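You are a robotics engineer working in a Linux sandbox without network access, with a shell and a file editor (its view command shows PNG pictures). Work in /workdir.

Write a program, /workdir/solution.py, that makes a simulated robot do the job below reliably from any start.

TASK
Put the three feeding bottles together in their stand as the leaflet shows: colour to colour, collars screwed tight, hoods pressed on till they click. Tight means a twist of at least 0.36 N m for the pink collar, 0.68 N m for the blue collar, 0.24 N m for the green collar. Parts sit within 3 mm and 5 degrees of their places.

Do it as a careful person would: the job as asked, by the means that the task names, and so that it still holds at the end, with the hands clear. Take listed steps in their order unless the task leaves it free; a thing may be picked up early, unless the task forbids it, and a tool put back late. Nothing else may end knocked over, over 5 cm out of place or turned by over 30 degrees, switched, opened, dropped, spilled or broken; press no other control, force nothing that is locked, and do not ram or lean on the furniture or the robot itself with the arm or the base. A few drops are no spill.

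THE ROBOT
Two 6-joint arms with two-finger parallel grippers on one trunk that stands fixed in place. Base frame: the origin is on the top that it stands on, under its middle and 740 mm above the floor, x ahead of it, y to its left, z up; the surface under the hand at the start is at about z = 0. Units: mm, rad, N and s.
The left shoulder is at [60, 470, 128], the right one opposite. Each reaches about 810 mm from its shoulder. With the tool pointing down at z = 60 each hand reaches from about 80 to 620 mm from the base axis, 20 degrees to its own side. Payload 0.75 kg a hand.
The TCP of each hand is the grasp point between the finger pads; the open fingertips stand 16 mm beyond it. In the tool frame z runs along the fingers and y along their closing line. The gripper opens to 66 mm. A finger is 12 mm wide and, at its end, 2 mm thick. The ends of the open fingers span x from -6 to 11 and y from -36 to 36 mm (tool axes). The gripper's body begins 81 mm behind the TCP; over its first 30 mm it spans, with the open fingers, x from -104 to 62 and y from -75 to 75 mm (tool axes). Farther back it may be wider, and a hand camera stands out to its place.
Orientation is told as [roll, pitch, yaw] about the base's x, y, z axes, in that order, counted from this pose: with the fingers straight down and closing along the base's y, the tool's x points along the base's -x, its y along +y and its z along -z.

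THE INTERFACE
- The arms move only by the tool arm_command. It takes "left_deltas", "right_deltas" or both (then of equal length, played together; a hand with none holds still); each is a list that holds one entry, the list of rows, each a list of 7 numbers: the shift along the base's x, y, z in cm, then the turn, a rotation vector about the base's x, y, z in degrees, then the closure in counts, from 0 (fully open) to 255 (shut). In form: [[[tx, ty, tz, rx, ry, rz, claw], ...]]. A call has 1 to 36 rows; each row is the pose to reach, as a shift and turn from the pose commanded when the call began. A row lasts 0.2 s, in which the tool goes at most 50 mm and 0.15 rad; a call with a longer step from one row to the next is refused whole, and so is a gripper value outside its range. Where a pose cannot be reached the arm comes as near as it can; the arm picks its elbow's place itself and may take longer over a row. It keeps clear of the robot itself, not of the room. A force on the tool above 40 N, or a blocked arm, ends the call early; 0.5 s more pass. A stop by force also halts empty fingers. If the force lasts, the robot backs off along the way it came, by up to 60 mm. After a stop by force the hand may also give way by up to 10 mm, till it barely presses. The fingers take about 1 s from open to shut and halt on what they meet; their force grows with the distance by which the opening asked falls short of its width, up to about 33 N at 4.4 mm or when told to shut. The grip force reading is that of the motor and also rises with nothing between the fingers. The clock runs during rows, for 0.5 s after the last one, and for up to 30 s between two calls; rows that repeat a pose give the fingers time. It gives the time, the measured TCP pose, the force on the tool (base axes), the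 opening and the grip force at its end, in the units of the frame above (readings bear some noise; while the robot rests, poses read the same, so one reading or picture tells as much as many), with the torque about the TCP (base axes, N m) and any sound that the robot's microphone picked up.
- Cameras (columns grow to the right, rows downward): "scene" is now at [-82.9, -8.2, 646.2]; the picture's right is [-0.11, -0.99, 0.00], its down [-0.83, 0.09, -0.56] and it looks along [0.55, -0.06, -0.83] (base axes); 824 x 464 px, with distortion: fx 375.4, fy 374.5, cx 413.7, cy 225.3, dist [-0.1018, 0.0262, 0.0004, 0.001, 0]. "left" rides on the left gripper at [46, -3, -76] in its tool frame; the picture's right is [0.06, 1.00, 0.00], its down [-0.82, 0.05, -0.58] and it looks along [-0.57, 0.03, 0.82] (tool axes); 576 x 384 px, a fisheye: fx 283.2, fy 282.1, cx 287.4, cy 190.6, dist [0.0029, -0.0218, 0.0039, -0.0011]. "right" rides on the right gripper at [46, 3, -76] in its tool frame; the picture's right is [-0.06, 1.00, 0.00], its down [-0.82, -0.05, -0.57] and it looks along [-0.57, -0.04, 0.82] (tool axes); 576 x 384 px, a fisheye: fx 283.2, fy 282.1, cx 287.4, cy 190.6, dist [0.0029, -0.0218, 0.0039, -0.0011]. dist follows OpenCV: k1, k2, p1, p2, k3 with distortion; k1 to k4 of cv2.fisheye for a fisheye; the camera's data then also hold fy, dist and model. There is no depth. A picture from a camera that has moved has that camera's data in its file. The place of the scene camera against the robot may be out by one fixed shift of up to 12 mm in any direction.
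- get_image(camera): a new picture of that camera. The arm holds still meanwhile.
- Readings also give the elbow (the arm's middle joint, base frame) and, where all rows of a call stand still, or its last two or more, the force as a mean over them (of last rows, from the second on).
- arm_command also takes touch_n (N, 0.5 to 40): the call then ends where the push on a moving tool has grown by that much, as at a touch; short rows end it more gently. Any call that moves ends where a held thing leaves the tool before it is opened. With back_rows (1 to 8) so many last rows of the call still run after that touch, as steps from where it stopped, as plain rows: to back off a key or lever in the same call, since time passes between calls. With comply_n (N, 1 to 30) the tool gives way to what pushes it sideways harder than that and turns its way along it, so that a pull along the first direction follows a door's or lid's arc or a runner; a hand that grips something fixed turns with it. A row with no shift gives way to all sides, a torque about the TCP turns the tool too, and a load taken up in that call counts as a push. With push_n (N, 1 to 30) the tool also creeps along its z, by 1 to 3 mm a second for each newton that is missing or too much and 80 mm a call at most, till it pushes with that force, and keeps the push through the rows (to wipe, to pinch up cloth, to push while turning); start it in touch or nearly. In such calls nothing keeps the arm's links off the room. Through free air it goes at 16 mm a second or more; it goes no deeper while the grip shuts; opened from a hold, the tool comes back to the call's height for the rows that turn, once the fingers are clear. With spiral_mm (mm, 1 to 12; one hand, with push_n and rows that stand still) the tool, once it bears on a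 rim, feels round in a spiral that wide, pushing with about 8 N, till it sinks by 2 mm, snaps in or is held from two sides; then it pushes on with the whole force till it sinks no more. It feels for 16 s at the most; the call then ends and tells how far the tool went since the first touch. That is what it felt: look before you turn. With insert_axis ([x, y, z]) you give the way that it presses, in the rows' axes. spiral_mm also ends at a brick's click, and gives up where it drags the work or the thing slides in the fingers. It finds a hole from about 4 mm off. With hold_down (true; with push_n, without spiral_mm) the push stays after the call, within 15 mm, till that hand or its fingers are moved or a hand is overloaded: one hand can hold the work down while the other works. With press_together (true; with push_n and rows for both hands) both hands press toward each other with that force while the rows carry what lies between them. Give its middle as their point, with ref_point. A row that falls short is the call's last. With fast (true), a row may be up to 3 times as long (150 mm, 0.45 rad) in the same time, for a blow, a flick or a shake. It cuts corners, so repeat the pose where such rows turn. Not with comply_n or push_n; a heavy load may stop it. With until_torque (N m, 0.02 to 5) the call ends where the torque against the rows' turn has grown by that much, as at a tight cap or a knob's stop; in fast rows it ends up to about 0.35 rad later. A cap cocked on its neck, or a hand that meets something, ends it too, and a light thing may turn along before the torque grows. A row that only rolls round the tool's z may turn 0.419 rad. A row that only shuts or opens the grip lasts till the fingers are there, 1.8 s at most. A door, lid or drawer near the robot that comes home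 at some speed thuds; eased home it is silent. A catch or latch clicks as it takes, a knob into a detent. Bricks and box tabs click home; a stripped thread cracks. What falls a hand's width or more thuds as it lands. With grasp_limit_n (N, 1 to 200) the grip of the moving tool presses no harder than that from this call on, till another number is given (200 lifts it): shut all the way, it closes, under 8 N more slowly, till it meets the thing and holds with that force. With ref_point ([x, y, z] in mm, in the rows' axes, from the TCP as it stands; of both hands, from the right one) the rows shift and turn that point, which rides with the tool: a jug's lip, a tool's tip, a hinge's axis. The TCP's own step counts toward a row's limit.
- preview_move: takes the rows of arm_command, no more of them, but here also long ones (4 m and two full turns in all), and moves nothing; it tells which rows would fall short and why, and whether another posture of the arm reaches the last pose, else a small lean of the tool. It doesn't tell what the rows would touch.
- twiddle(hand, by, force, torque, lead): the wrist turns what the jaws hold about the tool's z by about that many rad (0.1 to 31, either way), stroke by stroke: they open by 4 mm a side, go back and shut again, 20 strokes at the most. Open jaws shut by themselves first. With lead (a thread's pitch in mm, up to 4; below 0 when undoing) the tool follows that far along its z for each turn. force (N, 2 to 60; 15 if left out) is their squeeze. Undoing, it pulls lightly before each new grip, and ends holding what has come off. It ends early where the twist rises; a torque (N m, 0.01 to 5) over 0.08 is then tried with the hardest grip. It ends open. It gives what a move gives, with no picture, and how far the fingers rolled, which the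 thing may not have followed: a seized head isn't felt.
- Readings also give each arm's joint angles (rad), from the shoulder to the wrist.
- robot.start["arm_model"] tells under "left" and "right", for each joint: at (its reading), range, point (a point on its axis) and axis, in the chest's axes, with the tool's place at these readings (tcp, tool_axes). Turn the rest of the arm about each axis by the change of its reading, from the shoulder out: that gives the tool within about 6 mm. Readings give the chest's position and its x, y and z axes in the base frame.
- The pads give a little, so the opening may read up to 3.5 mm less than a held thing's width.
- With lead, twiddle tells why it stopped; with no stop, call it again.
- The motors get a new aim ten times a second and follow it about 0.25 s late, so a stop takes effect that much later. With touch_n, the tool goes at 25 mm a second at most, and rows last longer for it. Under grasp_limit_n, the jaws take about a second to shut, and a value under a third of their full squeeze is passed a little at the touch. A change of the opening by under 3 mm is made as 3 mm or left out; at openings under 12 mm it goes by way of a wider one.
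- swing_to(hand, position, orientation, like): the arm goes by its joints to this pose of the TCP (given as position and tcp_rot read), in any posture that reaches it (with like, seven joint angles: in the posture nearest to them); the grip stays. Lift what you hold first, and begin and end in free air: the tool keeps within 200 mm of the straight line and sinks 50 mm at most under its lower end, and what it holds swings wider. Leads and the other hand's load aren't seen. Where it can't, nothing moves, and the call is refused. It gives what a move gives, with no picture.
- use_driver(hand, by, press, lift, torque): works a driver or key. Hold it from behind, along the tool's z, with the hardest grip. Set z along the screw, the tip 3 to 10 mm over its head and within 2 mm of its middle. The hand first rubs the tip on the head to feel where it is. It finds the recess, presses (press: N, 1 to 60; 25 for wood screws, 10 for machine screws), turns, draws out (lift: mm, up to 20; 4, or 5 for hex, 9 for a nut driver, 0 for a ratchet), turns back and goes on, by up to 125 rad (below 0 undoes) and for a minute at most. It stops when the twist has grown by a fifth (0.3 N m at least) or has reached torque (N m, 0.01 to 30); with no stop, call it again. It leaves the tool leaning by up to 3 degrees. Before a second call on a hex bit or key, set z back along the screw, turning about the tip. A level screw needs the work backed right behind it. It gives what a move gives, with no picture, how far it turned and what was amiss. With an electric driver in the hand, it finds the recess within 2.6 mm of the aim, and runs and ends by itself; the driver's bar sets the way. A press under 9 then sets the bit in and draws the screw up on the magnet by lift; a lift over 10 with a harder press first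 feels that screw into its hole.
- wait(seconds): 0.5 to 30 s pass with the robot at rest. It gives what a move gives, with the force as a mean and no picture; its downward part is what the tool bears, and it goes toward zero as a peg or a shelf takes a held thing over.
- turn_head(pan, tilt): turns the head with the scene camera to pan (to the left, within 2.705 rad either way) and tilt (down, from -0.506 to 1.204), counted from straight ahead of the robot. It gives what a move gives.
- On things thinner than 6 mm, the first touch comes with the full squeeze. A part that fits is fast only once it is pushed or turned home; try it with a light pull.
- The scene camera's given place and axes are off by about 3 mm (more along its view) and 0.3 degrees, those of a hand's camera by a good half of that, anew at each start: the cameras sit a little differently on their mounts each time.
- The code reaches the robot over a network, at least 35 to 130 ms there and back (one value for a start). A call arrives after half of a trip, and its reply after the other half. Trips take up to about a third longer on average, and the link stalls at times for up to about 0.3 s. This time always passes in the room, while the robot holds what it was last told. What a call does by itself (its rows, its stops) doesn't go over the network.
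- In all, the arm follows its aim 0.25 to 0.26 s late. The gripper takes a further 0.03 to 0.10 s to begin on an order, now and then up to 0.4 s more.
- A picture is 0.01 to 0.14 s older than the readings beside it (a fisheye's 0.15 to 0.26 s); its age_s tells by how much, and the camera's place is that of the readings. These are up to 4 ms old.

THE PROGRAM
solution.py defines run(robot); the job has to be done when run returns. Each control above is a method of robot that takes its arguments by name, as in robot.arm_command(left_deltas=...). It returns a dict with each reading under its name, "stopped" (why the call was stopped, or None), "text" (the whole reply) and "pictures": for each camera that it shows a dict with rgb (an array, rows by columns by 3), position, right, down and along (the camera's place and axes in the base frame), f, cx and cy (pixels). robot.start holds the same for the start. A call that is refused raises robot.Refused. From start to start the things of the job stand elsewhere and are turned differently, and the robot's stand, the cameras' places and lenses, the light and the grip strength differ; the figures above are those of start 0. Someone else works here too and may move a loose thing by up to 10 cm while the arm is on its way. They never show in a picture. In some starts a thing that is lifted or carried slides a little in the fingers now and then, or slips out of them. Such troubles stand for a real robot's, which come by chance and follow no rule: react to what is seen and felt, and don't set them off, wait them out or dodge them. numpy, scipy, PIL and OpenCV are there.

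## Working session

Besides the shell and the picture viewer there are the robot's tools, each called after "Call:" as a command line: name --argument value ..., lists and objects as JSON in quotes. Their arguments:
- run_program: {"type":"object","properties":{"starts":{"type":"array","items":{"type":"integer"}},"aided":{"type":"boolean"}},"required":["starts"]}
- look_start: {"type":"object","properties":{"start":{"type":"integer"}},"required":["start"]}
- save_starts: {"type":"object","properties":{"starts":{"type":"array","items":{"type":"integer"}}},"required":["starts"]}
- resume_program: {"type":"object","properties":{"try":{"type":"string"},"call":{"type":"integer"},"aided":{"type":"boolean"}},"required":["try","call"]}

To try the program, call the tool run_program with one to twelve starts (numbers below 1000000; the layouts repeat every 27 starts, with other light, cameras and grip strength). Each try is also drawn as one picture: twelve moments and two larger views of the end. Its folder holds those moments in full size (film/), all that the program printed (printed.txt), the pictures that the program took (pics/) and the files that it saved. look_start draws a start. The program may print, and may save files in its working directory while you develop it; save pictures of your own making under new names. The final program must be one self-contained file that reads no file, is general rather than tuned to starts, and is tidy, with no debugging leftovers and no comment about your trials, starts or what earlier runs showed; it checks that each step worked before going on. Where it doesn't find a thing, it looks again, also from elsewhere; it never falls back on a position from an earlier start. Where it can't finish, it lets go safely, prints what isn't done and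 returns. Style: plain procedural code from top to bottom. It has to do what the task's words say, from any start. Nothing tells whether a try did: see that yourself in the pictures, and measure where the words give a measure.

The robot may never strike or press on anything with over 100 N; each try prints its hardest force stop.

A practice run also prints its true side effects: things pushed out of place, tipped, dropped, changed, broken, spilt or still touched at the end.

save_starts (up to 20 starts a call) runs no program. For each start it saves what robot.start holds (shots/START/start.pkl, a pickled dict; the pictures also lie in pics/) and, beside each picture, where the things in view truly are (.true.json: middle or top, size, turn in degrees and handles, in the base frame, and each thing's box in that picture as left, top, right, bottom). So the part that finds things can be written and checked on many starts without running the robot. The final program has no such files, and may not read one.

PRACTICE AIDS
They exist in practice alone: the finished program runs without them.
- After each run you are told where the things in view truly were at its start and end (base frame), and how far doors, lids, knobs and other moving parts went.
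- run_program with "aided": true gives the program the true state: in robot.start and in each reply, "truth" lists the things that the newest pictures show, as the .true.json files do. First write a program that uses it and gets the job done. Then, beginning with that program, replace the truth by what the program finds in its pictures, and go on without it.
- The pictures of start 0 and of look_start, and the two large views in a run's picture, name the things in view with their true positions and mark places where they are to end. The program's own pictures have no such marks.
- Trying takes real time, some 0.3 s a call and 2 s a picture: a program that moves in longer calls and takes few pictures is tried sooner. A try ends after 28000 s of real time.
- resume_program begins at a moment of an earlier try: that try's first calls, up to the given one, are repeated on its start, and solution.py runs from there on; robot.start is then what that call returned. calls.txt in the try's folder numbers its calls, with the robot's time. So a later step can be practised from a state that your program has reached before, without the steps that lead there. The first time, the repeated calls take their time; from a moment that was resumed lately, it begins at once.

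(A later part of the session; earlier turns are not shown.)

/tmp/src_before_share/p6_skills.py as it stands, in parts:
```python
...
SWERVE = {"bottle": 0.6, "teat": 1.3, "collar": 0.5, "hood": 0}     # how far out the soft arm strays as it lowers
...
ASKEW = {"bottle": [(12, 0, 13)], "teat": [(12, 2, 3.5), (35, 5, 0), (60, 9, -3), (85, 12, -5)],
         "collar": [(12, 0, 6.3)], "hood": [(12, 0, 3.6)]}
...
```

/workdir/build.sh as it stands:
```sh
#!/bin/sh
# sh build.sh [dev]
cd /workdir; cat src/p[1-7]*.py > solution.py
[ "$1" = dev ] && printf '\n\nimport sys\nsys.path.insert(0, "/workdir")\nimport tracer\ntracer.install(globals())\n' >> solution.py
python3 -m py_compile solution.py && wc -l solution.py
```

```bash
cd /workdir; n=$(grep -n "held up" /tmp/f43/out.txt | head -1 | cut -d: -f1); sed -n "$((n-42)),$((n+12))p" /tmp/f43/out.txt | grep -v follow_stand | cut -c1-210; tail -2 /tmp/f43/out.txt
```

```text
 608   767    seat_seen -> off [ 0.1 -0.3 -0.2] lean 0.6 seat-nominal [-0.3  0.0 -0.0] sup 1.00/0.5 1.00/0.1 1.00/0.5 err [ 2.2  1.3 -0.8] true z 170 tilt 1 yaw 0 
 613   770     seat_seen -> off [ 0.2  0.0 -0.2] lean 0.2 seat-nominal [-0.4 -0.1  0.2] sup 1.00/0.7 1.00/0.2 1.00/0.6 err [ 2.0  1.1 -0.6] true z 170 tilt 0 yaw 0 
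 613   770    check_seated -> True 
 613   770  press_hood  <pink hood [379.9  22.8 145.4] 0° in pink>
 613   770   pressing_pose -> right axes(tilt 25 head 57) 
 618   773    seat_seen -> off [ 0.2 -0.1 -0.2] lean 0.2 seat-nominal [-0.3 -0.1  0.2] sup 1.00/0.6 1.00/0.3 1.00/0.6 err [ 2.0  1.1 -0.5] true z 170 tilt 0 yaw 0 
 618   773   check_seated -> True 
 619   775   settle -> [ 0.5 -0.0  0.0] F [0.0 0.0 0.0] w -0.3 
 620   776   push 4 tip [-1.9 -2.2 -0.6] F [0.0 0.0 3.4] w -0.3
 621   777   push 12 tip [-3.6 -4.8 -0.6] F [0.0 0.0 7.6] w -0.3
      ! 622 None | snap
 622   778   push 18 tip [-1.3 -3.9 -0.6] F [ 0.0  0.0 27.1] w -0.3
 623   779   push 18 tip [ 4.0  3.5 -0.7] F [0.0 0.0 2.6] w -0.3
 627   780  transfer  <blue hood [542.1 275.6   7.5] 0°> <blue hood [463.2  37.2 145.7] 0° in blue>
 627   780   watching_joints -> right [498.3 -91.7 167.3] axes(tilt 42 head 104) 
 632   786   refit -> <blue hood [541.9 275.7   7.5] 0°> err [ 1.0  0.7 -0.3] true z 32 tilt 0 yaw 0 sup 1.00 
 632   786   pick_up  left <blue hood [541.9 275.7   7.5] 0°> axes(tilt 37 head -52)
 633   788    settle -> [-0.3 -0.4 -1.4] F [0.0 0.0 0.0] w 66.0 
 634   789    close_on -> left hood F [0.0 0.0 1.7] w 53.0 
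 636   791    check_hold -> <blue hood [541.7 275.0  63.0] 0°> err [ 1.2  0.5 -0.6] true z 88 tilt 0 yaw 0 in tool [12.6 -0.0 20.8] [-34.9   0.0 -45.4] sup 1.00 w 53.0 
 636   791   put_in  left <blue hood [463.2  37.2 145.7] 0° in blue>
 640   794    check_hold -> <blue hood [463.1  37.0 200.8] 0°> err [ 2.1  0.2 -0.6] true z 226 tilt 0 yaw 0 in tool [12.6 -0.0 20.7] [-34.9   0.1 -45.5] sup 1.00 w 53.0 
 640   794    seat_seen -> off [-0.3  0.6 55.1] lean 0.2 seat-nominal [-0.1 -0.1  0.0] sup 1.00/0.8 1.00/0.3 1.00/0.7 err [ 2.1  0.1 -0.7] true z 226 tilt 0 yaw 0 
 640   794    hook_on {} attempt 0
 641   796     settle -> [0.1 0.0 2.1] F [0.0 0.0 0.0] w 53.0 
 642   797     settle -> [-0.4 -0.4 -0.4] F [0.0 0.0 0.0] w 53.0 
FAKE: slip
      ! 643 the held thing left the tool | None
 643   798      ease X miss [-6.4 -6.1  0.0] turn 0.2 F [0.0 0.0 0.0] w 53.0
Setback: the held thing left the tool
 643   798  put_back  left
 646   801   check_hold -> <blue hood [464.8  36.8 194.8] 16°> err [ 3.5  0.9 48.7] true z 169 tilt 15 yaw 0 in tool [12.5  0.0 20.8] [-34.7  -0.0 -45.6] sup 0.02 w 53.0 
 646   801   put_down  left <blue hood [541.9 275.7   7.5] 0°>
 647   802    command_anew -> right off [-0.0  0.0  0.1] 
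 649   806    command_anew -> left off [ 0.0  0.1 -0.1] 
      ! 650 None | snap
 651   812    command_anew -> left off [-0.2  0.5 82.0] 
Setback: the left arm is held up
 651   812  put_back  left
 653   813   check_hold -> <blue hood [541.9 275.5 144.4] 0°> err [ 75.6 235.3  -0.7] true z 169 tilt 15 yaw 0 in tool [12.5  0.0 20.8] [-34.7  -0.0 -45.6] sup 0.00 w 53.0 
 653   813   put_down  left <blue hood [541.9 275.7   7.5] 0°>
 655   815    command_anew -> left off [ 0.2 -0.5 82.0] 
Setback: the left arm is held up
 655   815  put_back  left
 657   816   check_hold -> <blue hood [542.1 275.8 144.4] 0°> err [ 75.8 235.6  -0.7] true z 169 tilt 15 yaw 0 in tool [12.5  0.0 20.8] [-34.7  -0.0 -45.6] sup 0.00 w 53.0 
 657   816   put_down  left <blue hood [541.9 275.7   7.5] 0°>
 659   819    command_anew -> left off [-0.3 -0.3 81.9] 
Setback: the left arm is held up
      ! 660 force | None
 662   826  look_around 
Not done: the hood of the blue bottle isn't in place
1595  1955  END ["the hood of the blue bottle isn't in place"]
```

```bash
cd /workdir; sed -n 182,222p /tmp/f40/out.txt | grep -v follow_stand | cut -c1-190; grep -n move_aside /tmp/f40/out.txt | cut -c1-100
```

```text
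 208   208  transfer  <latex teat [674.8 153.5  -0.0] 0°> <latex teat [377.9 -99.5 137.1] 0° in green>
 208   208   watching_joints -> right [ 413.0 -229.8  157.4] axes(tilt 42 head 104) 
 213   215   refit -> <latex teat [674.7 153.8  -0.1] 0°> err [-0.3 -1.2 -0.1] true z 23 tilt 0 yaw 0 sup 1.00 
 213   215   pick_up  left <latex teat [674.7 153.8  -0.1] 0°> axes(tilt 38 head -30)
 214   217    settle -> [-0.0  0.1  0.1] F [0.0 0.0 0.0] w 46.0 
 215   218    close_on -> left teat F [0.0 0.0 0.0] w 23.0 
 217   220    check_hold -> <latex teat [674.5 152.6  43.8] 0°> err [ 0.1 -1.5 -0.6] true z 67 tilt 0 yaw 0 in tool [17.5 -0.1 27.5] [-34.5  -0.0 -45.7] sup 1.00 w 23.0 
 217   220   put_in  left <latex teat [377.9 -99.5 137.1] 0° in green>
 221   224    check_hold -> <latex teat [377.9 -99.6 182.2] 0°> err [ 0.4 -1.6 -0.7] true z 206 tilt 1 yaw 0 in tool [17.6 -0.0 27.5] [-34.4   0.0 -45.8] sup 1.00 w 23.0 
 221   224    seat_seen -> off [-0.1  1.4 44.8] lean 0.7 seat-nominal [ 0.2 -0.5  0.3] sup 1.00/0.8 1.00/0.2 1.00/0.8 err [ 0.4 -1.5 -0.7] true z 206 tilt 1 yaw 0 
FAKE: slip
FAKE: dropped latex teat 24
      ! 222 the held thing left the tool | None
Setback: the held thing left the tool
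 222   225  put_back  left
 226   231  look_around 
 227   232   command_anew -> left off [-0.1  0.1  0.6] 
 229   237   command_anew -> right off [-0.0  0.1  0.8] 
 233   239   search -> missing [] 
 233   239  look_around -> missing []
            <pink hood [ 459.3 -416.3    7.5] 0°> err [ 0.4 -0.3 -0.3] true z 32 tilt 0 yaw 0
            <pink ring [544.5 -71.3  17.7] 0°> err [-0.1 -1.5 -0.4]
            <pink collar [619.0  -1.2   8.3] 0°> err [-0.0 -1.2 -0.2] true z 20 tilt 0 yaw 0
            <pink bottle [544.5 -71.3  17.7] 0° in pink> err [-0.1 -1.6 -0.4] true z 81 tilt 0 yaw 0
            <blue hood [440.6 204.3   7.9] 0°> err [ 0.5 -1.8  0.1] true z 32 tilt 0 yaw 0
            <blue collar [592.3 278.0   8.0] 16°> err [ 0.3 -1.8  0.1] true z 19 tilt 17 yaw 0
            <blue ring [461.2 -85.9  17.9] 0°> err [ 0.2 -1.5 -0.2]
            <blue bottle [461.2 -85.9  17.9] 0° in blue> err [ 0.2 -1.6 -0.2] true z 81 tilt 0 yaw 0
            <green hood [373.6  84.7   8.0] 0°> err [ 0.6 -1.4  0.2] true z 32 tilt 0 yaw 0
            <green ring [ 377.8 -100.6   18.0] 0°> err [ 0.5 -1.5 -0.0]
            <green collar [662.6 -84.1   5.6] 11°> err [-0.2 -1.0 -0.1] true z 17 tilt 12 yaw 0
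            <green bottle [ 377.8 -100.6   18.0] 0° in green> err [ 0.5 -1.5 -0.0] true z 81 tilt 0 yaw 0
            <latex teat [461.1 -86.0 136.9] 0° in blue> err [ 0.2 -1.6 -0.2] true z 160 tilt 0 yaw 0
            <latex teat [544.5 -71.3 136.7] 0° in pink> err [-0.2 -1.6 -0.4] true z 160 tilt 0 yaw 0
            <latex teat [274.7 -80.5   4.9] 12°> err [  1.1 -11.3  10.3] true z 17 tilt 101 yaw 0 
 233   239  move_aside  <latex teat [274.7 -80.5   4.9] 12°> <green ring [ 377.8 -100.6   18.0] 0°> <blue ring [461.2 -85.9  17.9] 0°> <pink ring [544.5 -71.3  17.7] 0°>
 233   239  move_aside  <latex teat [274.7 -80.5   4.9] 12°> <green ring [ 377.8 -100.6   18.0] 0°> <blue ring [461.2 -85.9  17.9] 0°> <pink ring [544.5 -71.3  17.7] 0°>
 233   239  transfer  <pink collar [619.0  -1.2   8.3] 0°> <pink collar [544.5 -71.3 135.2] 0° in pink>
 233   239   watching_joints -> right [ 547.1 -206.2  155.5] axes(tilt 42 head 90) 
22:  32    33  move_aside  <latex teat [353.6 -91.9   8.3] 0°> <green ring [378.3 -99.8  18.0] 0°> <
56:  51    56  move_aside  <latex teat [ 355.7 -125.4   29.7] 101°> <green ring [378.3 -99.8  18.0] 
219: 233   239  move_aside  <latex teat [274.7 -80.5   4.9] 12°> <green ring [ 377.8 -100.6   18.0] 
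220: 233   239  move_aside  <latex teat [274.7 -80.5   4.9] 12°> <green ring [ 377.8 -100.6   18.0] 
252: 252   265  move_aside  <pink collar [618.7  29.9  30.8] 178°> <green ring [ 378.3 -100.2   17.8
259: 256   272  move_aside  <pink collar [619.2  29.8  30.0] 179°> <green ring [378.4 -99.8  17.6] 0
462: 539   657  move_aside  <latex teat [274.7 -80.5   4.9] 12°> <green ring [ 377.9 -100.4   18.2] 
463: 539   657  move_aside  <latex teat [274.7 -80.5   4.9] 12°> <green ring [ 377.9 -100.4   18.2] 
```

```bash
cd /workdir; pkill -f fake.py; sh build.sh dev; rm -rf src_027; cp -r src src_027
```

```text
2354 solution.py
```

Call:
run_program --starts '[405,407,411,416,418,421,425,426,427,428,429,431]' --aided true

```text
start 405: the program ran to its end; ended at 1009 s after 696 calls; force stops 0; side effects: none; picture: runs/027_start405/film.png
truly, at the start (base frame, mm): bottle stand middle [467.0, -20.0, 24.0], turned 90.0 degrees; pink feeding bottle middle [398.0, 300.0, 71.0], turned 147.0 degrees; latex teat middle [522.0, -268.0, 31.0], turned 8.0 degrees; blue feeding bottle middle [378.0, -466.0, 27.0], turned 174.0 degrees; latex teat middle [666.0, -169.0, 27.0], turned -10.0 degrees; green feeding bottle middle [442.0, -228.0, 71.0], turned -77.0 degrees; latex teat middle [665.0, -15.0, 27.0], turned 117.0 degrees; pink collar middle [461.0, 182.0, 20.0], turned -168.0 degrees; pink hood middle [613.0, -355.0, 32.0], turned 48.0 degrees; blue collar middle [629.0, 285.0, 20.0], turned 0.0 degrees; blue hood middle [492.0, 346.0, 29.0], turned 138.0 degrees; green collar middle [359.0, -78.0, 20.0], turned 104.0 degrees; green hood middle [373.0, 184.0, 32.0], turned 49.0 degrees; bottle leaflet middle [198.0, -30.0, 133.0], turned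 93.0 degrees; bottle mat middle [502.0, -20.0, 4.0], turned 90.0 degrees; orange t-shirt middle [313.0, 508.0, 32.0], its own corners (two of the hem, then the upper outer ends) [[317.0, 429.0, 1.0], [309.0, 501.0, 1.0], [411.0, 557.0, 1.0], [236.0, 453.0, 1.0]], the middle of its top edge [336.0, 592.0, 5.0], 20% lying open
truly, at the end (base frame, mm): bottle stand middle [462.0, 62.0, 24.0], turned 176.0 degrees; pink feeding bottle middle [547.0, 57.0, 81.0], turned 94.0 degrees; blue feeding bottle middle [462.0, 62.0, 81.0], turned 6.0 degrees; green feeding bottle middle [378.0, 67.0, 81.0], turned -17.0 degrees; pink collar middle [547.0, 57.0, 141.0], turned 175.0 degrees; pink hood middle [547.0, 57.0, 170.0], turned 40.0 degrees; blue collar middle [462.0, 62.0, 141.0], turned -31.0 degrees; blue hood middle [462.0, 62.0, 170.0], turned 10.0 degrees; green collar middle [378.0, 67.0, 141.0], turned 123.0 degrees; green hood middle [378.0, 67.0, 170.0], turned -145.0 degrees; orange t-shirt middle [313.0, 508.0, 32.0], its own corners (two of the hem, then the upper outer ends) [[317.0, 429.0, 1.0], [309.0, 501.0, 1.0], [411.0, 557.0, 1.0], [236.0, 453.0, 1.0]], the middle of its top edge [336.0, 592.0, 5.0], 20% lying open; bottle leaflet middle [198.0, -30.0, 133.0], turned 93.0 degrees
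setbacks 0 bugs 0 undone 0

start 407: the program ran to its end; ended at 1063 s after 649 calls; force stops 0; side effects: none; picture: runs/027_start407/film.png
truly, at the start (base frame, mm): bottle stand middle [467.0, -20.0, 24.0], turned 90.0 degrees; pink feeding bottle middle [410.0, 426.0, 27.0], turned -7.0 degrees; latex teat middle [339.0, -292.0, 27.0], turned -146.0 degrees; blue feeding bottle middle [519.0, -469.0, 27.0], turned -1.0 degrees; latex teat middle [666.0, -71.0, 27.0], turned 53.0 degrees; green feeding bottle middle [468.0, -196.0, 71.0], turned -4.0 degrees; latex teat middle [356.0, 87.0, 31.0], turned 85.0 degrees; pink collar middle [365.0, -5.0, 20.0], turned 76.0 degrees; pink hood middle [515.0, -286.0, 32.0], turned 93.0 degrees; blue collar middle [623.0, 316.0, 20.0], turned 52.0 degrees; blue hood middle [509.0, 297.0, 32.0], turned 128.0 degrees; green collar middle [559.0, -208.0, 20.0], turned -82.0 degrees; green hood middle [452.0, 198.0, 32.0], turned 97.0 degrees; bottle leaflet middle [201.0, 72.0, 133.0], turned 92.0 degrees; bottle mat middle [502.0, -20.0, 4.0], turned 90.0 degrees; orange t-shirt middle [313.0, 508.0, 32.0], its own corners (two of the hem, then the upper outer ends) [[317.0, 429.0, 1.0], [309.0, 501.0, 1.0], [411.0, 557.0, 1.0], [236.0, 453.0, 1.0]], the middle of its top edge [336.0, 592.0, 5.0], 20% lying open
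truly, at the end (base frame, mm): bottle stand middle [449.0, -89.0, 24.0], turned -161.0 degrees; pink feeding bottle middle [530.0, -61.0, 81.0], turned -92.0 degrees; blue feeding bottle middle [449.0, -90.0, 81.0], turned 57.0 degrees; green feeding bottle middle [369.0, -117.0, 81.0], turned 5.0 degrees; pink collar middle [530.0, -61.0, 141.0], turned 36.0 degrees; pink hood middle [530.0, -61.0, 170.0], turned 84.0 degrees; blue collar middle [449.0, -90.0, 141.0], turned -25.0 degrees; blue hood middle [449.0, -90.0, 170.0], turned 172.0 degrees; green collar middle [369.0, -117.0, 141.0], turned -161.0 degrees; green hood middle [369.0, -117.0, 170.0], turned 165.0 degrees; orange t-shirt middle [313.0, 508.0, 32.0], its own corners (two of the hem, then the upper outer ends) [[317.0, 429.0, 1.0], [309.0, 501.0, 1.0], [411.0, 557.0, 1.0], [236.0, 453.0, 1.0]], the middle of its top edge [336.0, 592.0, 5.0], 20% lying open; bottle leaflet middle [201.0, 72.0, 133.0], turned 92.0 degrees
setbacks 1 bugs 0 undone 0

start 411: the program ran to its end; ended at 1095 s after 738 calls; force stops 0; side effects: none; picture: runs/027_start411/film.png
truly, at the start (base frame, mm): bottle stand middle [467.0, -20.0, 24.0], turned 89.0 degrees; pink feeding bottle middle [415.0, 271.0, 71.0], turned 89.0 degrees; latex teat middle [599.0, -262.0, 31.0], turned 89.0 degrees; blue feeding bottle middle [609.0, -337.0, 71.0], turned -145.0 degrees; latex teat middle [361.0, -177.0, 31.0], turned -31.0 degrees; green feeding bottle middle [465.0, -235.0, 71.0], turned -95.0 degrees; latex teat middle [667.0, 158.0, 27.0], turned 81.0 degrees; pink collar middle [367.0, 79.0, 20.0], turned 155.0 degrees; pink hood middle [374.0, -384.0, 30.0], turned -2.0 degrees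; blue collar middle [597.0, 278.0, 20.0], turned -108.0 degrees; blue hood middle [401.0, 357.0, 28.0], turned -115.0 degrees; green collar middle [363.0, -64.0, 20.0], turned -107.0 degrees; green hood middle [448.0, 182.0, 32.0], turned 8.0 degrees; bottle leaflet middle [205.0, -54.0, 133.0], turned 87.0 degrees; bottle mat middle [502.0, -21.0, 4.0], turned 89.0 degrees; orange t-shirt middle [313.0, 508.0, 32.0], its own corners (two of the hem, then the upper outer ends) [[317.0, 429.0, 1.0], [309.0, 501.0, 1.0], [411.0, 557.0, 1.0], [236.0, 453.0, 1.0]], the middle of its top edge [336.0, 592.0, 5.0], 20% lying open
truly, at the end (base frame, mm): bottle stand middle [466.0, 68.0, 24.0], turned -1.0 degrees; pink feeding bottle middle [382.0, 71.0, 81.0], turned 88.0 degrees; blue feeding bottle middle [466.0, 69.0, 81.0], turned -83.0 degrees; green feeding bottle middle [551.0, 66.0, 81.0], turned -69.0 degrees; pink collar middle [382.0, 71.0, 141.0], turned 102.0 degrees; pink hood middle [382.0, 71.0, 170.0], turned -12.0 degrees; blue collar middle [466.0, 69.0, 141.0], turned -155.0 degrees; blue hood middle [466.0, 69.0, 170.0], turned 148.0 degrees; green collar middle [551.0, 66.0, 141.0], turned -166.0 degrees; green hood middle [551.0, 66.0, 170.0], turned 113.0 degrees; orange t-shirt middle [313.0, 508.0, 32.0], its own corners (two of the hem, then the upper outer ends) [[317.0, 429.0, 1.0], [309.0, 501.0, 1.0], [411.0, 557.0, 1.0], [236.0, 453.0, 1.0]], the middle of its top edge [336.0, 592.0, 5.0], 20% lying open; bottle leaflet middle [205.0, -54.0, 133.0], turned 87.0 degrees
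setbacks 2 bugs 0 undone 0

start 416: the program ran to its end; ended at 920 s after 623 calls; force stops 0; side effects: none; picture: runs/027_start416/film.png
truly, at the start (base frame, mm): bottle stand middle [462.0, -67.0, 24.0], turned 173.0 degrees; pink feeding bottle middle [442.0, 259.0, 71.0], turned -146.0 degrees; latex teat middle [602.0, -260.0, 31.0], turned 90.0 degrees; blue feeding bottle middle [375.0, -433.0, 63.0], turned -12.0 degrees; latex teat middle [670.0, -241.0, 24.0], turned -178.0 degrees; green feeding bottle middle [520.0, -251.0, 71.0], turned 1.0 degrees; latex teat middle [680.0, -124.0, 23.0], turned -99.0 degrees; pink collar middle [514.0, 142.0, 20.0], turned -86.0 degrees; pink hood middle [510.0, -384.0, 30.0], turned -116.0 degrees; blue collar middle [649.0, 213.0, 20.0], turned -136.0 degrees; blue hood middle [536.0, 339.0, 31.0], turned 60.0 degrees; green collar middle [670.0, 28.0, 16.0], turned -92.0 degrees; green hood middle [367.0, 131.0, 32.0], turned -129.0 degrees; bottle leaflet middle [210.0, -22.0, 133.0], turned 88.0 degrees; bottle mat middle [502.0, -20.0, 4.0], turned 90.0 degrees; orange t-shirt middle [313.0, 508.0, 32.0], its own corners (two of the hem, then the upper outer ends) [[317.0, 429.0, 1.0], [309.0, 501.0, 1.0], [411.0, 557.0, 1.0], [236.0, 453.0, 1.0]], the middle of its top edge [336.0, 592.0, 5.0], 20% lying open
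truly, at the end (base frame, mm): bottle stand middle [463.0, -67.0, 24.0], turned 173.0 degrees; pink feeding bottle middle [549.0, -77.0, 81.0], turned 150.0 degrees; blue feeding bottle middle [462.0, -68.0, 81.0], turned -21.0 degrees; green feeding bottle middle [380.0, -56.0, 81.0], turned 9.0 degrees; pink collar middle [549.0, -77.0, 141.0], turned 13.0 degrees; pink hood middle [549.0, -77.0, 170.0], turned -165.0 degrees; blue collar middle [462.0, -68.0, 141.0], turned 49.0 degrees; blue hood middle [462.0, -68.0, 170.0], turned -66.0 degrees; green collar middle [380.0, -56.0, 141.0], turned 123.0 degrees; green hood middle [380.0, -56.0, 170.0], turned -47.0 degrees; orange t-shirt middle [313.0, 508.0, 32.0], its own corners (two of the hem, then the upper outer ends) [[317.0, 429.0, 1.0], [309.0, 501.0, 1.0], [411.0, 557.0, 1.0], [236.0, 453.0, 1.0]], the middle of its top edge [336.0, 592.0, 5.0], 20% lying open
setbacks 0 bugs 0 undone 0

start 418: the program ran to its end; ended at 976 s after 651 calls; force stops 0; side effects: none; picture: runs/027_start418/film.png
truly, at the start (base frame, mm): bottle stand middle [467.0, -70.0, 24.0], turned 90.0 degrees; pink feeding bottle middle [403.0, 389.0, 27.0], turned 5.0 degrees; latex teat middle [602.0, -310.0, 31.0], turned 90.0 degrees; blue feeding bottle middle [366.0, -360.0, 71.0], turned -69.0 degrees; latex teat middle [353.0, -91.0, 31.0], turned 153.0 degrees; green feeding bottle middle [646.0, -167.0, 71.0], turned 155.0 degrees; latex teat middle [675.0, 155.0, 23.0], turned 17.0 degrees; pink collar middle [619.0, 0.0, 20.0], turned -66.0 degrees; pink hood middle [459.0, -416.0, 32.0], turned -15.0 degrees; blue collar middle [592.0, 283.0, 19.0], turned -104.0 degrees;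 blue hood middle [440.0, 206.0, 32.0], turned 30.0 degrees; green collar middle [665.0, -83.0, 17.0], turned 91.0 degrees; green hood middle [373.0, 86.0, 32.0], turned -105.0 degrees; bottle leaflet middle [209.0, -145.0, 133.0], turned 91.0 degrees; bottle mat middle [502.0, -70.0, 4.0], turned 90.0 degrees; orange t-shirt middle [313.0, 459.0, 31.0], its own corners (two of the hem, then the upper outer ends) [[317.0, 379.0, 1.0], [310.0, 451.0, 1.0], [410.0, 508.0, 1.0], [236.0, 403.0, 1.0]], the middle of its top edge [336.0, 542.0, 5.0], 20% lying open
truly, at the end (base frame, mm): bottle stand middle [456.0, -86.0, 24.0], turned 12.0 degrees; pink feeding bottle middle [373.0, -102.0, 81.0], turned 52.0 degrees; blue feeding bottle middle [455.0, -87.0, 81.0], turned -36.0 degrees; green feeding bottle middle [539.0, -69.0, 81.0], turned -145.0 degrees; pink collar middle [373.0, -102.0, 141.0], turned -173.0 degrees; pink hood middle [373.0, -102.0, 170.0], turned -126.0 degrees; blue collar middle [455.0, -87.0, 141.0], turned 37.0 degrees; blue hood middle [455.0, -87.0, 170.0], turned -50.0 degrees; green collar middle [539.0, -69.0, 141.0], turned 70.0 degrees; green hood middle [539.0, -69.0, 170.0], turned -91.0 degrees; orange t-shirt middle [313.0, 458.0, 31.0], its own corners (two of the hem, then the upper outer ends) [[317.0, 379.0, 1.0], [310.0, 451.0, 1.0], [410.0, 508.0, 1.0], [236.0, 403.0, 1.0]], the middle of its top edge [336.0, 542.0, 5.0], 20% lying open; bottle leaflet middle [209.0, -145.0, 133.0], turned 91.0 degrees
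setbacks 0 bugs 0 undone 0

start 421: the program ran to its end; ended at 951 s after 628 calls; force stops 0; side effects: none; picture: runs/027_start421/film.png
truly, at the start (base frame, mm): bottle stand middle [465.0, -19.0, 24.0], turned 90.0 degrees; pink feeding bottle middle [424.0, 312.0, 71.0], turned 74.0 degrees; latex teat middle [601.0, -259.0, 31.0], turned 90.0 degrees; blue feeding bottle middle [377.0, -423.0, 63.0], turned 79.0 degrees; latex teat middle [647.0, 16.0, 31.0], turned -69.0 degrees; green feeding bottle middle [382.0, -249.0, 71.0], turned 130.0 degrees; latex teat middle [378.0, -124.0, 31.0], turned -91.0 degrees; pink collar middle [500.0, 158.0, 20.0], turned 17.0 degrees; pink hood middle [588.0, -384.0, 30.0], turned -65.0 degrees; blue collar middle [633.0, 284.0, 20.0], turned 126.0 degrees; blue hood middle [541.0, 275.0, 32.0], turned 132.0 degrees; green collar middle [661.0, -65.0, 17.0], turned 2.0 degrees; green hood middle [367.0, 135.0, 32.0], turned 15.0 degrees; bottle leaflet middle [193.0, 9.0, 133.0], turned 97.0 degrees; bottle mat middle [500.0, -19.0, 4.0], turned 90.0 degrees; orange t-shirt middle [313.0, 508.0, 32.0], its own corners (two of the hem, then the upper outer ends) [[317.0, 429.0, 1.0], [309.0, 501.0, 1.0], [411.0, 557.0, 1.0], [236.0, 453.0, 1.0]], the middle of its top edge [336.0, 592.0, 5.0], 20% lying open
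truly, at the end (base frame, mm): bottle stand middle [454.0, 43.0, 24.0], turned -169.0 degrees; pink feeding bottle middle [536.0, 59.0, 81.0], turned 32.0 degrees; blue feeding bottle middle [453.0, 42.0, 81.0], turned 104.0 degrees; green feeding bottle middle [371.0, 28.0, 81.0], turned 168.0 degrees; pink collar middle [536.0, 59.0, 141.0], turned -27.0 degrees; pink hood middle [536.0, 59.0, 170.0], turned 63.0 degrees; blue collar middle [453.0, 42.0, 141.0], turned 67.0 degrees; blue hood middle [453.0, 42.0, 170.0], turned 65.0 degrees; green collar middle [371.0, 28.0, 141.0], turned 9.0 degrees; green hood middle [371.0, 28.0, 170.0], turned 146.0 degrees; orange t-shirt middle [313.0, 508.0, 32.0], its own corners (two of the hem, then the upper outer ends) [[317.0, 429.0, 1.0], [309.0, 501.0, 1.0], [411.0, 557.0, 1.0], [236.0, 453.0, 1.0]], the middle of its top edge [336.0, 592.0, 5.0], 20% lying open
setbacks 0 bugs 0 undone 0

start 425: the program ran to its end; ended at 965 s after 644 calls; force stops 0; side effects: none; picture: runs/027_start425/film.png
truly, at the start (base frame, mm): bottle stand middle [467.0, -20.0, 24.0], turned 90.0 degrees; pink feeding bottle middle [412.0, 270.0, 71.0], turned 90.0 degrees; latex teat middle [602.0, -260.0, 31.0], turned 90.0 degrees; blue feeding bottle middle [395.0, -364.0, 71.0], turned -125.0 degrees; latex teat middle [649.0, -51.0, 31.0], turned -87.0 degrees; green feeding bottle middle [369.0, -128.0, 71.0], turned -1.0 degrees; latex teat middle [641.0, 62.0, 31.0], turned 109.0 degrees; pink collar middle [507.0, 175.0, 20.0], turned 90.0 degrees; pink hood middle [541.0, -431.0, 24.0], turned -2.0 degrees; blue collar middle [594.0, 293.0, 20.0], turned -89.0 degrees; blue hood middle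 [493.0, 298.0, 32.0], turned 32.0 degrees; green collar middle [457.0, -245.0, 20.0], turned 139.0 degrees; green hood middle [373.0, -30.0, 32.0], turned -66.0 degrees; bottle leaflet middle [199.0, -36.0, 133.0], turned 83.0 degrees; bottle mat middle [502.0, -20.0, 4.0], turned 90.0 degrees; orange t-shirt middle [313.0, 508.0, 32.0], its own corners (two of the hem, then the upper outer ends) [[317.0, 429.0, 1.0], [309.0, 501.0, 1.0], [411.0, 557.0, 1.0], [236.0, 453.0, 1.0]], the middle of its top edge [336.0, 592.0, 5.0], 20% lying open
truly, at the end (base frame, mm): bottle stand middle [455.0, 67.0, 24.0], turned 166.0 degrees; pink feeding bottle middle [537.0, 47.0, 81.0], turned 46.0 degrees; blue feeding bottle middle [454.0, 66.0, 81.0], turned -137.0 degrees; green feeding bottle middle [372.0, 89.0, 81.0], turned 49.0 degrees; pink collar middle [537.0, 47.0, 141.0], turned 92.0 degrees; pink hood middle [537.0, 47.0, 170.0], turned 80.0 degrees; blue collar middle [454.0, 66.0, 141.0], turned 86.0 degrees; blue hood middle [454.0, 66.0, 170.0], turned -33.0 degrees; green collar middle [372.0, 89.0, 141.0], turned 19.0 degrees; green hood middle [372.0, 89.0, 170.0], turned -141.0 degrees; orange t-shirt middle [313.0, 508.0, 32.0], its own corners (two of the hem, then the upper outer ends) [[317.0, 429.0, 1.0], [309.0, 501.0, 1.0], [411.0, 557.0, 1.0], [236.0, 453.0, 1.0]], the middle of its top edge [336.0, 592.0, 5.0], 20% lying open; bottle leaflet middle [199.0, -36.0, 133.0], turned 83.0 degrees
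setbacks 1 bugs 0 undone 0

start 426: the program ran to its end; ended at 1353 s after 895 calls; force stops 0; side effects: none; picture: runs/027_start426/film.png
truly, at the start (base frame, mm): bottle stand middle [458.0, 3.0, 24.0], turned 15.0 degrees; pink feeding bottle middle [415.0, 287.0, 71.0], turned -152.0 degrees; latex teat middle [602.0, -260.0, 31.0], turned 90.0 degrees; blue feeding bottle middle [381.0, -472.0, 27.0], turned 0.0 degrees; latex teat middle [636.0, -114.0, 31.0], turned -57.0 degrees; green feeding bottle middle [448.0, -187.0, 71.0], turned -152.0 degrees; latex teat middle [637.0, 17.0, 31.0], turned 143.0 degrees; pink collar middle [507.0, 175.0, 20.0], turned 90.0 degrees; pink hood middle [523.0, -338.0, 32.0], turned -60.0 degrees; blue collar middle [600.0, 275.0, 20.0], turned 39.0 degrees; blue hood middle [513.0, 309.0, 32.0], turned -104.0 degrees; green collar middle [554.0, -172.0, 20.0], turned 43.0 degrees; green hood middle [381.0, 176.0, 32.0], turned -164.0 degrees; bottle leaflet middle [197.0, -40.0, 133.0], turned 92.0 degrees; bottle mat middle [502.0, -20.0, 4.0], turned 90.0 degrees; orange t-shirt middle [313.0, 508.0, 32.0], its own corners (two of the hem, then the upper outer ends) [[317.0, 429.0, 1.0], [309.0, 501.0, 1.0], [411.0, 557.0, 1.0], [236.0, 453.0, 1.0]], the middle of its top edge [336.0, 592.0, 5.0], 20% lying open
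truly, at the end (base frame, mm): bottle stand middle [444.0, -35.0, 23.0], turned -11.0 degrees; pink feeding bottle middle [359.0, -19.0, 79.0], turned 102.0 degrees; blue feeding bottle middle [443.0, -36.0, 79.0], turned -121.0 degrees; latex teat middle [525.0, -51.0, 160.0], turned -53.0 degrees; green feeding bottle middle [526.0, -51.0, 80.0], turned -72.0 degrees; pink collar middle [358.0, -19.0, 139.0], turned 58.0 degrees; pink hood middle [358.0, -19.0, 168.0], turned 3.0 degrees; blue collar middle [442.0, -36.0, 140.0], turned -121.0 degrees; blue hood middle [442.0, -36.0, 169.0], turned 127.0 degrees; green collar middle [526.0, -51.0, 141.0], turned -17.0 degrees; green hood middle [471.0, 250.0, 32.0], turned -31.0 degrees; orange t-shirt middle [313.0, 508.0, 32.0], its own corners (two of the hem, then the upper outer ends) [[317.0, 429.0, 1.0], [309.0, 501.0, 1.0], [411.0, 557.0, 1.0], [236.0, 453.0, 1.0]], the middle of its top edge [336.0, 592.0, 5.0], 20% lying open; bottle leaflet middle [197.0, -40.0, 133.0], turned 92.0 degrees
setbacks 15 bugs 0 undone 1

start 427: the program ran to its end; ended at 978 s after 635 calls; force stops 1, the hardest at 40 N; side effects: none; picture: runs/027_start427/film.png
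truly, at the start (base frame, mm): bottle stand middle [469.0, -65.0, 24.0], turned 88.0 degrees; pink feeding bottle middle [509.0, 314.0, 63.0], turned 135.0 degrees; latex teat middle [596.0, -309.0, 31.0], turned 88.0 degrees; blue feeding bottle middle [413.0, -502.0, 27.0], turned 5.0 degrees; latex teat middle [666.0, -274.0, 26.0], turned 141.0 degrees; green feeding bottle middle [642.0, -157.0, 71.0], turned 123.0 degrees; latex teat middle [376.0, -49.0, 31.0], turned -140.0 degrees; pink collar middle [505.0, 112.0, 20.0], turned -168.0 degrees; pink hood middle [496.0, -438.0, 29.0], turned -36.0 degrees; blue collar middle [381.0, 279.0, 19.0], turned -6.0 degrees; blue hood middle [519.0, 223.0, 32.0], turned 88.0 degrees; green collar middle [634.0, -5.0, 20.0], turned 90.0 degrees; green hood middle [374.0, 105.0, 32.0], turned -170.0 degrees; bottle leaflet middle [200.0, -30.0, 133.0], turned 95.0 degrees; bottle mat middle [504.0, -66.0, 4.0], turned 88.0 degrees; orange t-shirt middle [313.0, 458.0, 32.0], its own corners (two of the hem, then the upper outer ends) [[317.0, 379.0, 1.0], [309.0, 451.0, 1.0], [411.0, 507.0, 1.0], [236.0, 403.0, 1.0]], the middle of its top edge [336.0, 542.0, 5.0], 20% lying open
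truly, at the end (base frame, mm): bottle stand middle [446.0, -117.0, 24.0], turned -158.0 degrees; pink feeding bottle middle [525.0, -84.0, 81.0], turned -157.0 degrees; blue feeding bottle middle [447.0, -118.0, 81.0], turned 62.0 degrees; green feeding bottle middle [367.0, -150.0, 81.0], turned 175.0 degrees; pink collar middle [525.0, -84.0, 141.0], turned 85.0 degrees; pink hood middle [525.0, -84.0, 170.0], turned -63.0 degrees; blue collar middle [447.0, -118.0, 141.0], turned 106.0 degrees; blue hood middle [447.0, -118.0, 170.0], turned 132.0 degrees; green collar middle [367.0, -150.0, 141.0], turned 19.0 degrees; green hood middle [367.0, -150.0, 170.0], turned -80.0 degrees; orange t-shirt middle [313.0, 458.0, 32.0], its own corners (two of the hem, then the upper outer ends) [[317.0, 379.0, 1.0], [309.0, 451.0, 1.0], [411.0, 507.0, 1.0], [236.0, 403.0, 1.0]], the middle of its top edge [336.0, 542.0, 5.0], 20% lying open
setbacks 3 bugs 0 undone 0

start 428: the program ran to its end; ended at 950 s after 638 calls; force stops 0; side effects: none; picture: runs/027_start428/film.png
truly, at the start (base frame, mm): bottle stand middle [432.0, -67.0, 24.0], turned -68.0 degrees; pink feeding bottle middle [412.0, 220.0, 71.0], turned 90.0 degrees; latex teat middle [602.0, -310.0, 31.0], turned 90.0 degrees; blue feeding bottle middle [378.0, -474.0, 63.0], turned -95.0 degrees; latex teat middle [666.0, -245.0, 27.0], turned 61.0 degrees; green feeding bottle middle [429.0, -297.0, 71.0], turned -4.0 degrees; latex teat middle [670.0, -19.0, 26.0], turned -176.0 degrees; pink collar middle [507.0, 125.0, 20.0], turned 90.0 degrees; pink hood middle [516.0, -428.0, 31.0], turned 166.0 degrees; blue collar middle [569.0, 256.0, 20.0], turned 118.0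 degrees; blue hood middle [435.0, 304.0, 28.0], turned -150.0 degrees; green collar middle [523.0, -260.0, 20.0], turned 82.0 degrees; green hood middle [370.0, 124.0, 32.0], turned -64.0 degrees; bottle leaflet middle [203.0, -68.0, 133.0], turned 87.0 degrees; bottle mat middle [502.0, -70.0, 4.0], turned 90.0 degrees; orange t-shirt middle [313.0, 458.0, 32.0], its own corners (two of the hem, then the upper outer ends) [[317.0, 379.0, 1.0], [309.0, 451.0, 1.0], [411.0, 507.0, 1.0], [236.0, 403.0, 1.0]], the middle of its top edge [336.0, 542.0, 5.0], 20% lying open
truly, at the end (base frame, mm): bottle stand middle [463.0, -62.0, 24.0], turned -169.0 degrees; pink feeding bottle middle [546.0, -46.0, 81.0], turned 41.0 degrees; blue feeding bottle middle [463.0, -64.0, 81.0], turned -96.0 degrees; green feeding bottle middle [381.0, -79.0, 81.0], turned 6.0 degrees; pink collar middle [546.0, -46.0, 141.0], turned 38.0 degrees; pink hood middle [546.0, -46.0, 170.0], turned 152.0 degrees; blue collar middle [463.0, -64.0, 141.0], turned -29.0 degrees; blue hood middle [463.0, -64.0, 170.0], turned 89.0 degrees; green collar middle [381.0, -79.0, 141.0], turned -97.0 degrees; green hood middle [381.0, -79.0, 170.0], turned 11.0 degrees; orange t-shirt middle [313.0, 458.0, 32.0], its own corners (two of the hem, then the upper outer ends) [[317.0, 379.0, 1.0], [309.0, 451.0, 1.0], [411.0, 507.0, 1.0], [236.0, 403.0, 1.0]], the middle of its top edge [336.0, 542.0, 5.0], 20% lying open; bottle leaflet middle [203.0, -68.0, 133.0], turned 87.0 degrees
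setbacks 0 bugs 0 undone 0

start 429: the program ran to its end; ended at 972 s after 665 calls; force stops 0; side effects: none; picture: runs/027_start429/film.png
truly, at the start (base frame, mm): bottle stand middle [467.0, -70.0, 24.0], turned 90.0 degrees; pink feeding bottle middle [483.0, 215.0, 71.0], turned 120.0 degrees; latex teat middle [602.0, -310.0, 31.0], turned 90.0 degrees; blue feeding bottle middle [438.0, -344.0, 71.0], turned -99.0 degrees; latex teat middle [594.0, -198.0, 31.0], turned -26.0 degrees; green feeding bottle middle [514.0, -260.0, 71.0], turned -125.0 degrees; latex teat middle [670.0, -70.0, 26.0], turned -5.0 degrees; pink collar middle [642.0, 63.0, 20.0], turned -128.0 degrees; pink hood middle [562.0, -388.0, 32.0], turned -169.0 degrees; blue collar middle [648.0, 250.0, 20.0], turned 80.0 degrees; blue hood middle [402.0, 298.0, 29.0], turned 175.0 degrees; green collar middle [359.0, -186.0, 20.0], turned -104.0 degrees; green hood middle [362.0, 39.0, 32.0], turned 146.0 degrees; bottle leaflet middle [198.0, 18.0, 133.0], turned 88.0 degrees; bottle mat middle [502.0, -70.0, 4.0], turned 90.0 degrees; orange t-shirt middle [313.0, 458.0, 32.0], its own corners (two of the hem, then the upper outer ends) [[317.0, 379.0, 1.0], [309.0, 451.0, 1.0], [411.0, 507.0, 1.0], [236.0, 403.0, 1.0]], the middle of its top edge [336.0, 542.0, 5.0], 20% lying open
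truly, at the end (base frame, mm): bottle stand middle [459.0, -62.0, 24.0], turned -173.0 degrees; pink feeding bottle middle [543.0, -50.0, 81.0], turned 62.0 degrees; blue feeding bottle middle [458.0, -61.0, 81.0], turned -110.0 degrees; green feeding bottle middle [376.0, -72.0, 81.0], turned -125.0 degrees; pink collar middle [543.0, -50.0, 141.0], turned 105.0 degrees; pink hood middle [543.0, -50.0, 170.0], turned -64.0 degrees; blue collar middle [458.0, -61.0, 141.0], turned 0.0 degrees; blue hood middle [458.0, -61.0, 170.0], turned 40.0 degrees; green collar middle [376.0, -72.0, 141.0], turned 111.0 degrees; green hood middle [376.0, -72.0, 170.0], turned -111.0 degrees; orange t-shirt middle [313.0, 458.0, 32.0], its own corners (two of the hem, then the upper outer ends) [[317.0, 379.0, 1.0], [309.0, 451.0, 1.0], [411.0, 507.0, 1.0], [236.0, 403.0, 1.0]], the middle of its top edge [336.0, 542.0, 5.0], 20% lying open
setbacks 1 bugs 0 undone 0

start 431: the program ran to its end; ended at 1027 s after 666 calls; force stops 0; side effects: none; picture: runs/027_start431/film.png
truly, at the start (base frame, mm): bottle stand middle [469.0, -21.0, 24.0], turned 90.0 degrees; pink feeding bottle middle [398.0, 275.0, 71.0], turned 150.0 degrees; latex teat middle [605.0, -260.0, 31.0], turned 90.0 degrees; blue feeding bottle middle [368.0, -341.0, 71.0], turned -120.0 degrees; latex teat middle [671.0, -168.0, 26.0], turned 53.0 degrees; green feeding bottle middle [357.0, -153.0, 71.0], turned -176.0 degrees; latex teat middle [378.0, 182.0, 31.0], turned -70.0 degrees; pink collar middle [619.0, -56.0, 20.0], turned 118.0 degrees; pink hood middle [505.0, -390.0, 29.0], turned 156.0 degrees; blue collar middle [492.0, 231.0, 20.0], turned -114.0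 degrees; blue hood middle [500.0, 382.0, 24.0], turned 97.0 degrees; green collar middle [510.0, -215.0, 20.0], turned 90.0 degrees; green hood middle [673.0, 107.0, 29.0], turned 87.0 degrees; bottle leaflet middle [198.0, -35.0, 133.0], turned 90.0 degrees; bottle mat middle [504.0, -20.0, 4.0], turned 90.0 degrees; orange t-shirt middle [313.0, 508.0, 32.0], its own corners (two of the hem, then the upper outer ends) [[317.0, 429.0, 1.0], [309.0, 501.0, 1.0], [411.0, 557.0, 1.0], [236.0, 453.0, 1.0]], the middle of its top edge [336.0, 592.0, 5.0], 20% lying open
truly, at the end (base frame, mm): bottle stand middle [457.0, 42.0, 24.0], turned 178.0 degrees; pink feeding bottle middle [541.0, 39.0, 81.0], turned 94.0 degrees; blue feeding bottle middle [457.0, 41.0, 81.0], turned -74.0 degrees; green feeding bottle middle [372.0, 46.0, 81.0], turned -134.0 degrees; pink collar middle [541.0, 39.0, 141.0], turned 63.0 degrees; pink hood middle [541.0, 39.0, 170.0], turned -46.0 degrees; blue collar middle [457.0, 41.0, 141.0], turned 152.0 degrees; blue hood middle [457.0, 41.0, 170.0], turned 38.0 degrees; green collar middle [372.0, 46.0, 141.0], turned 70.0 degrees; green hood middle [372.0, 46.0, 170.0], turned 41.0 degrees; orange t-shirt middle [313.0, 508.0, 32.0], its own corners (two of the hem, then the upper outer ends) [[317.0, 429.0, 1.0], [309.0, 501.0, 1.0], [411.0, 557.0, 1.0], [236.0, 453.0, 1.0]], the middle of its top edge [336.0, 592.0, 5.0], 20% lying open; bottle leaflet middle [198.0, -35.0, 133.0], turned 90.0 degrees
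setbacks 0 bugs 0 undone 0
```

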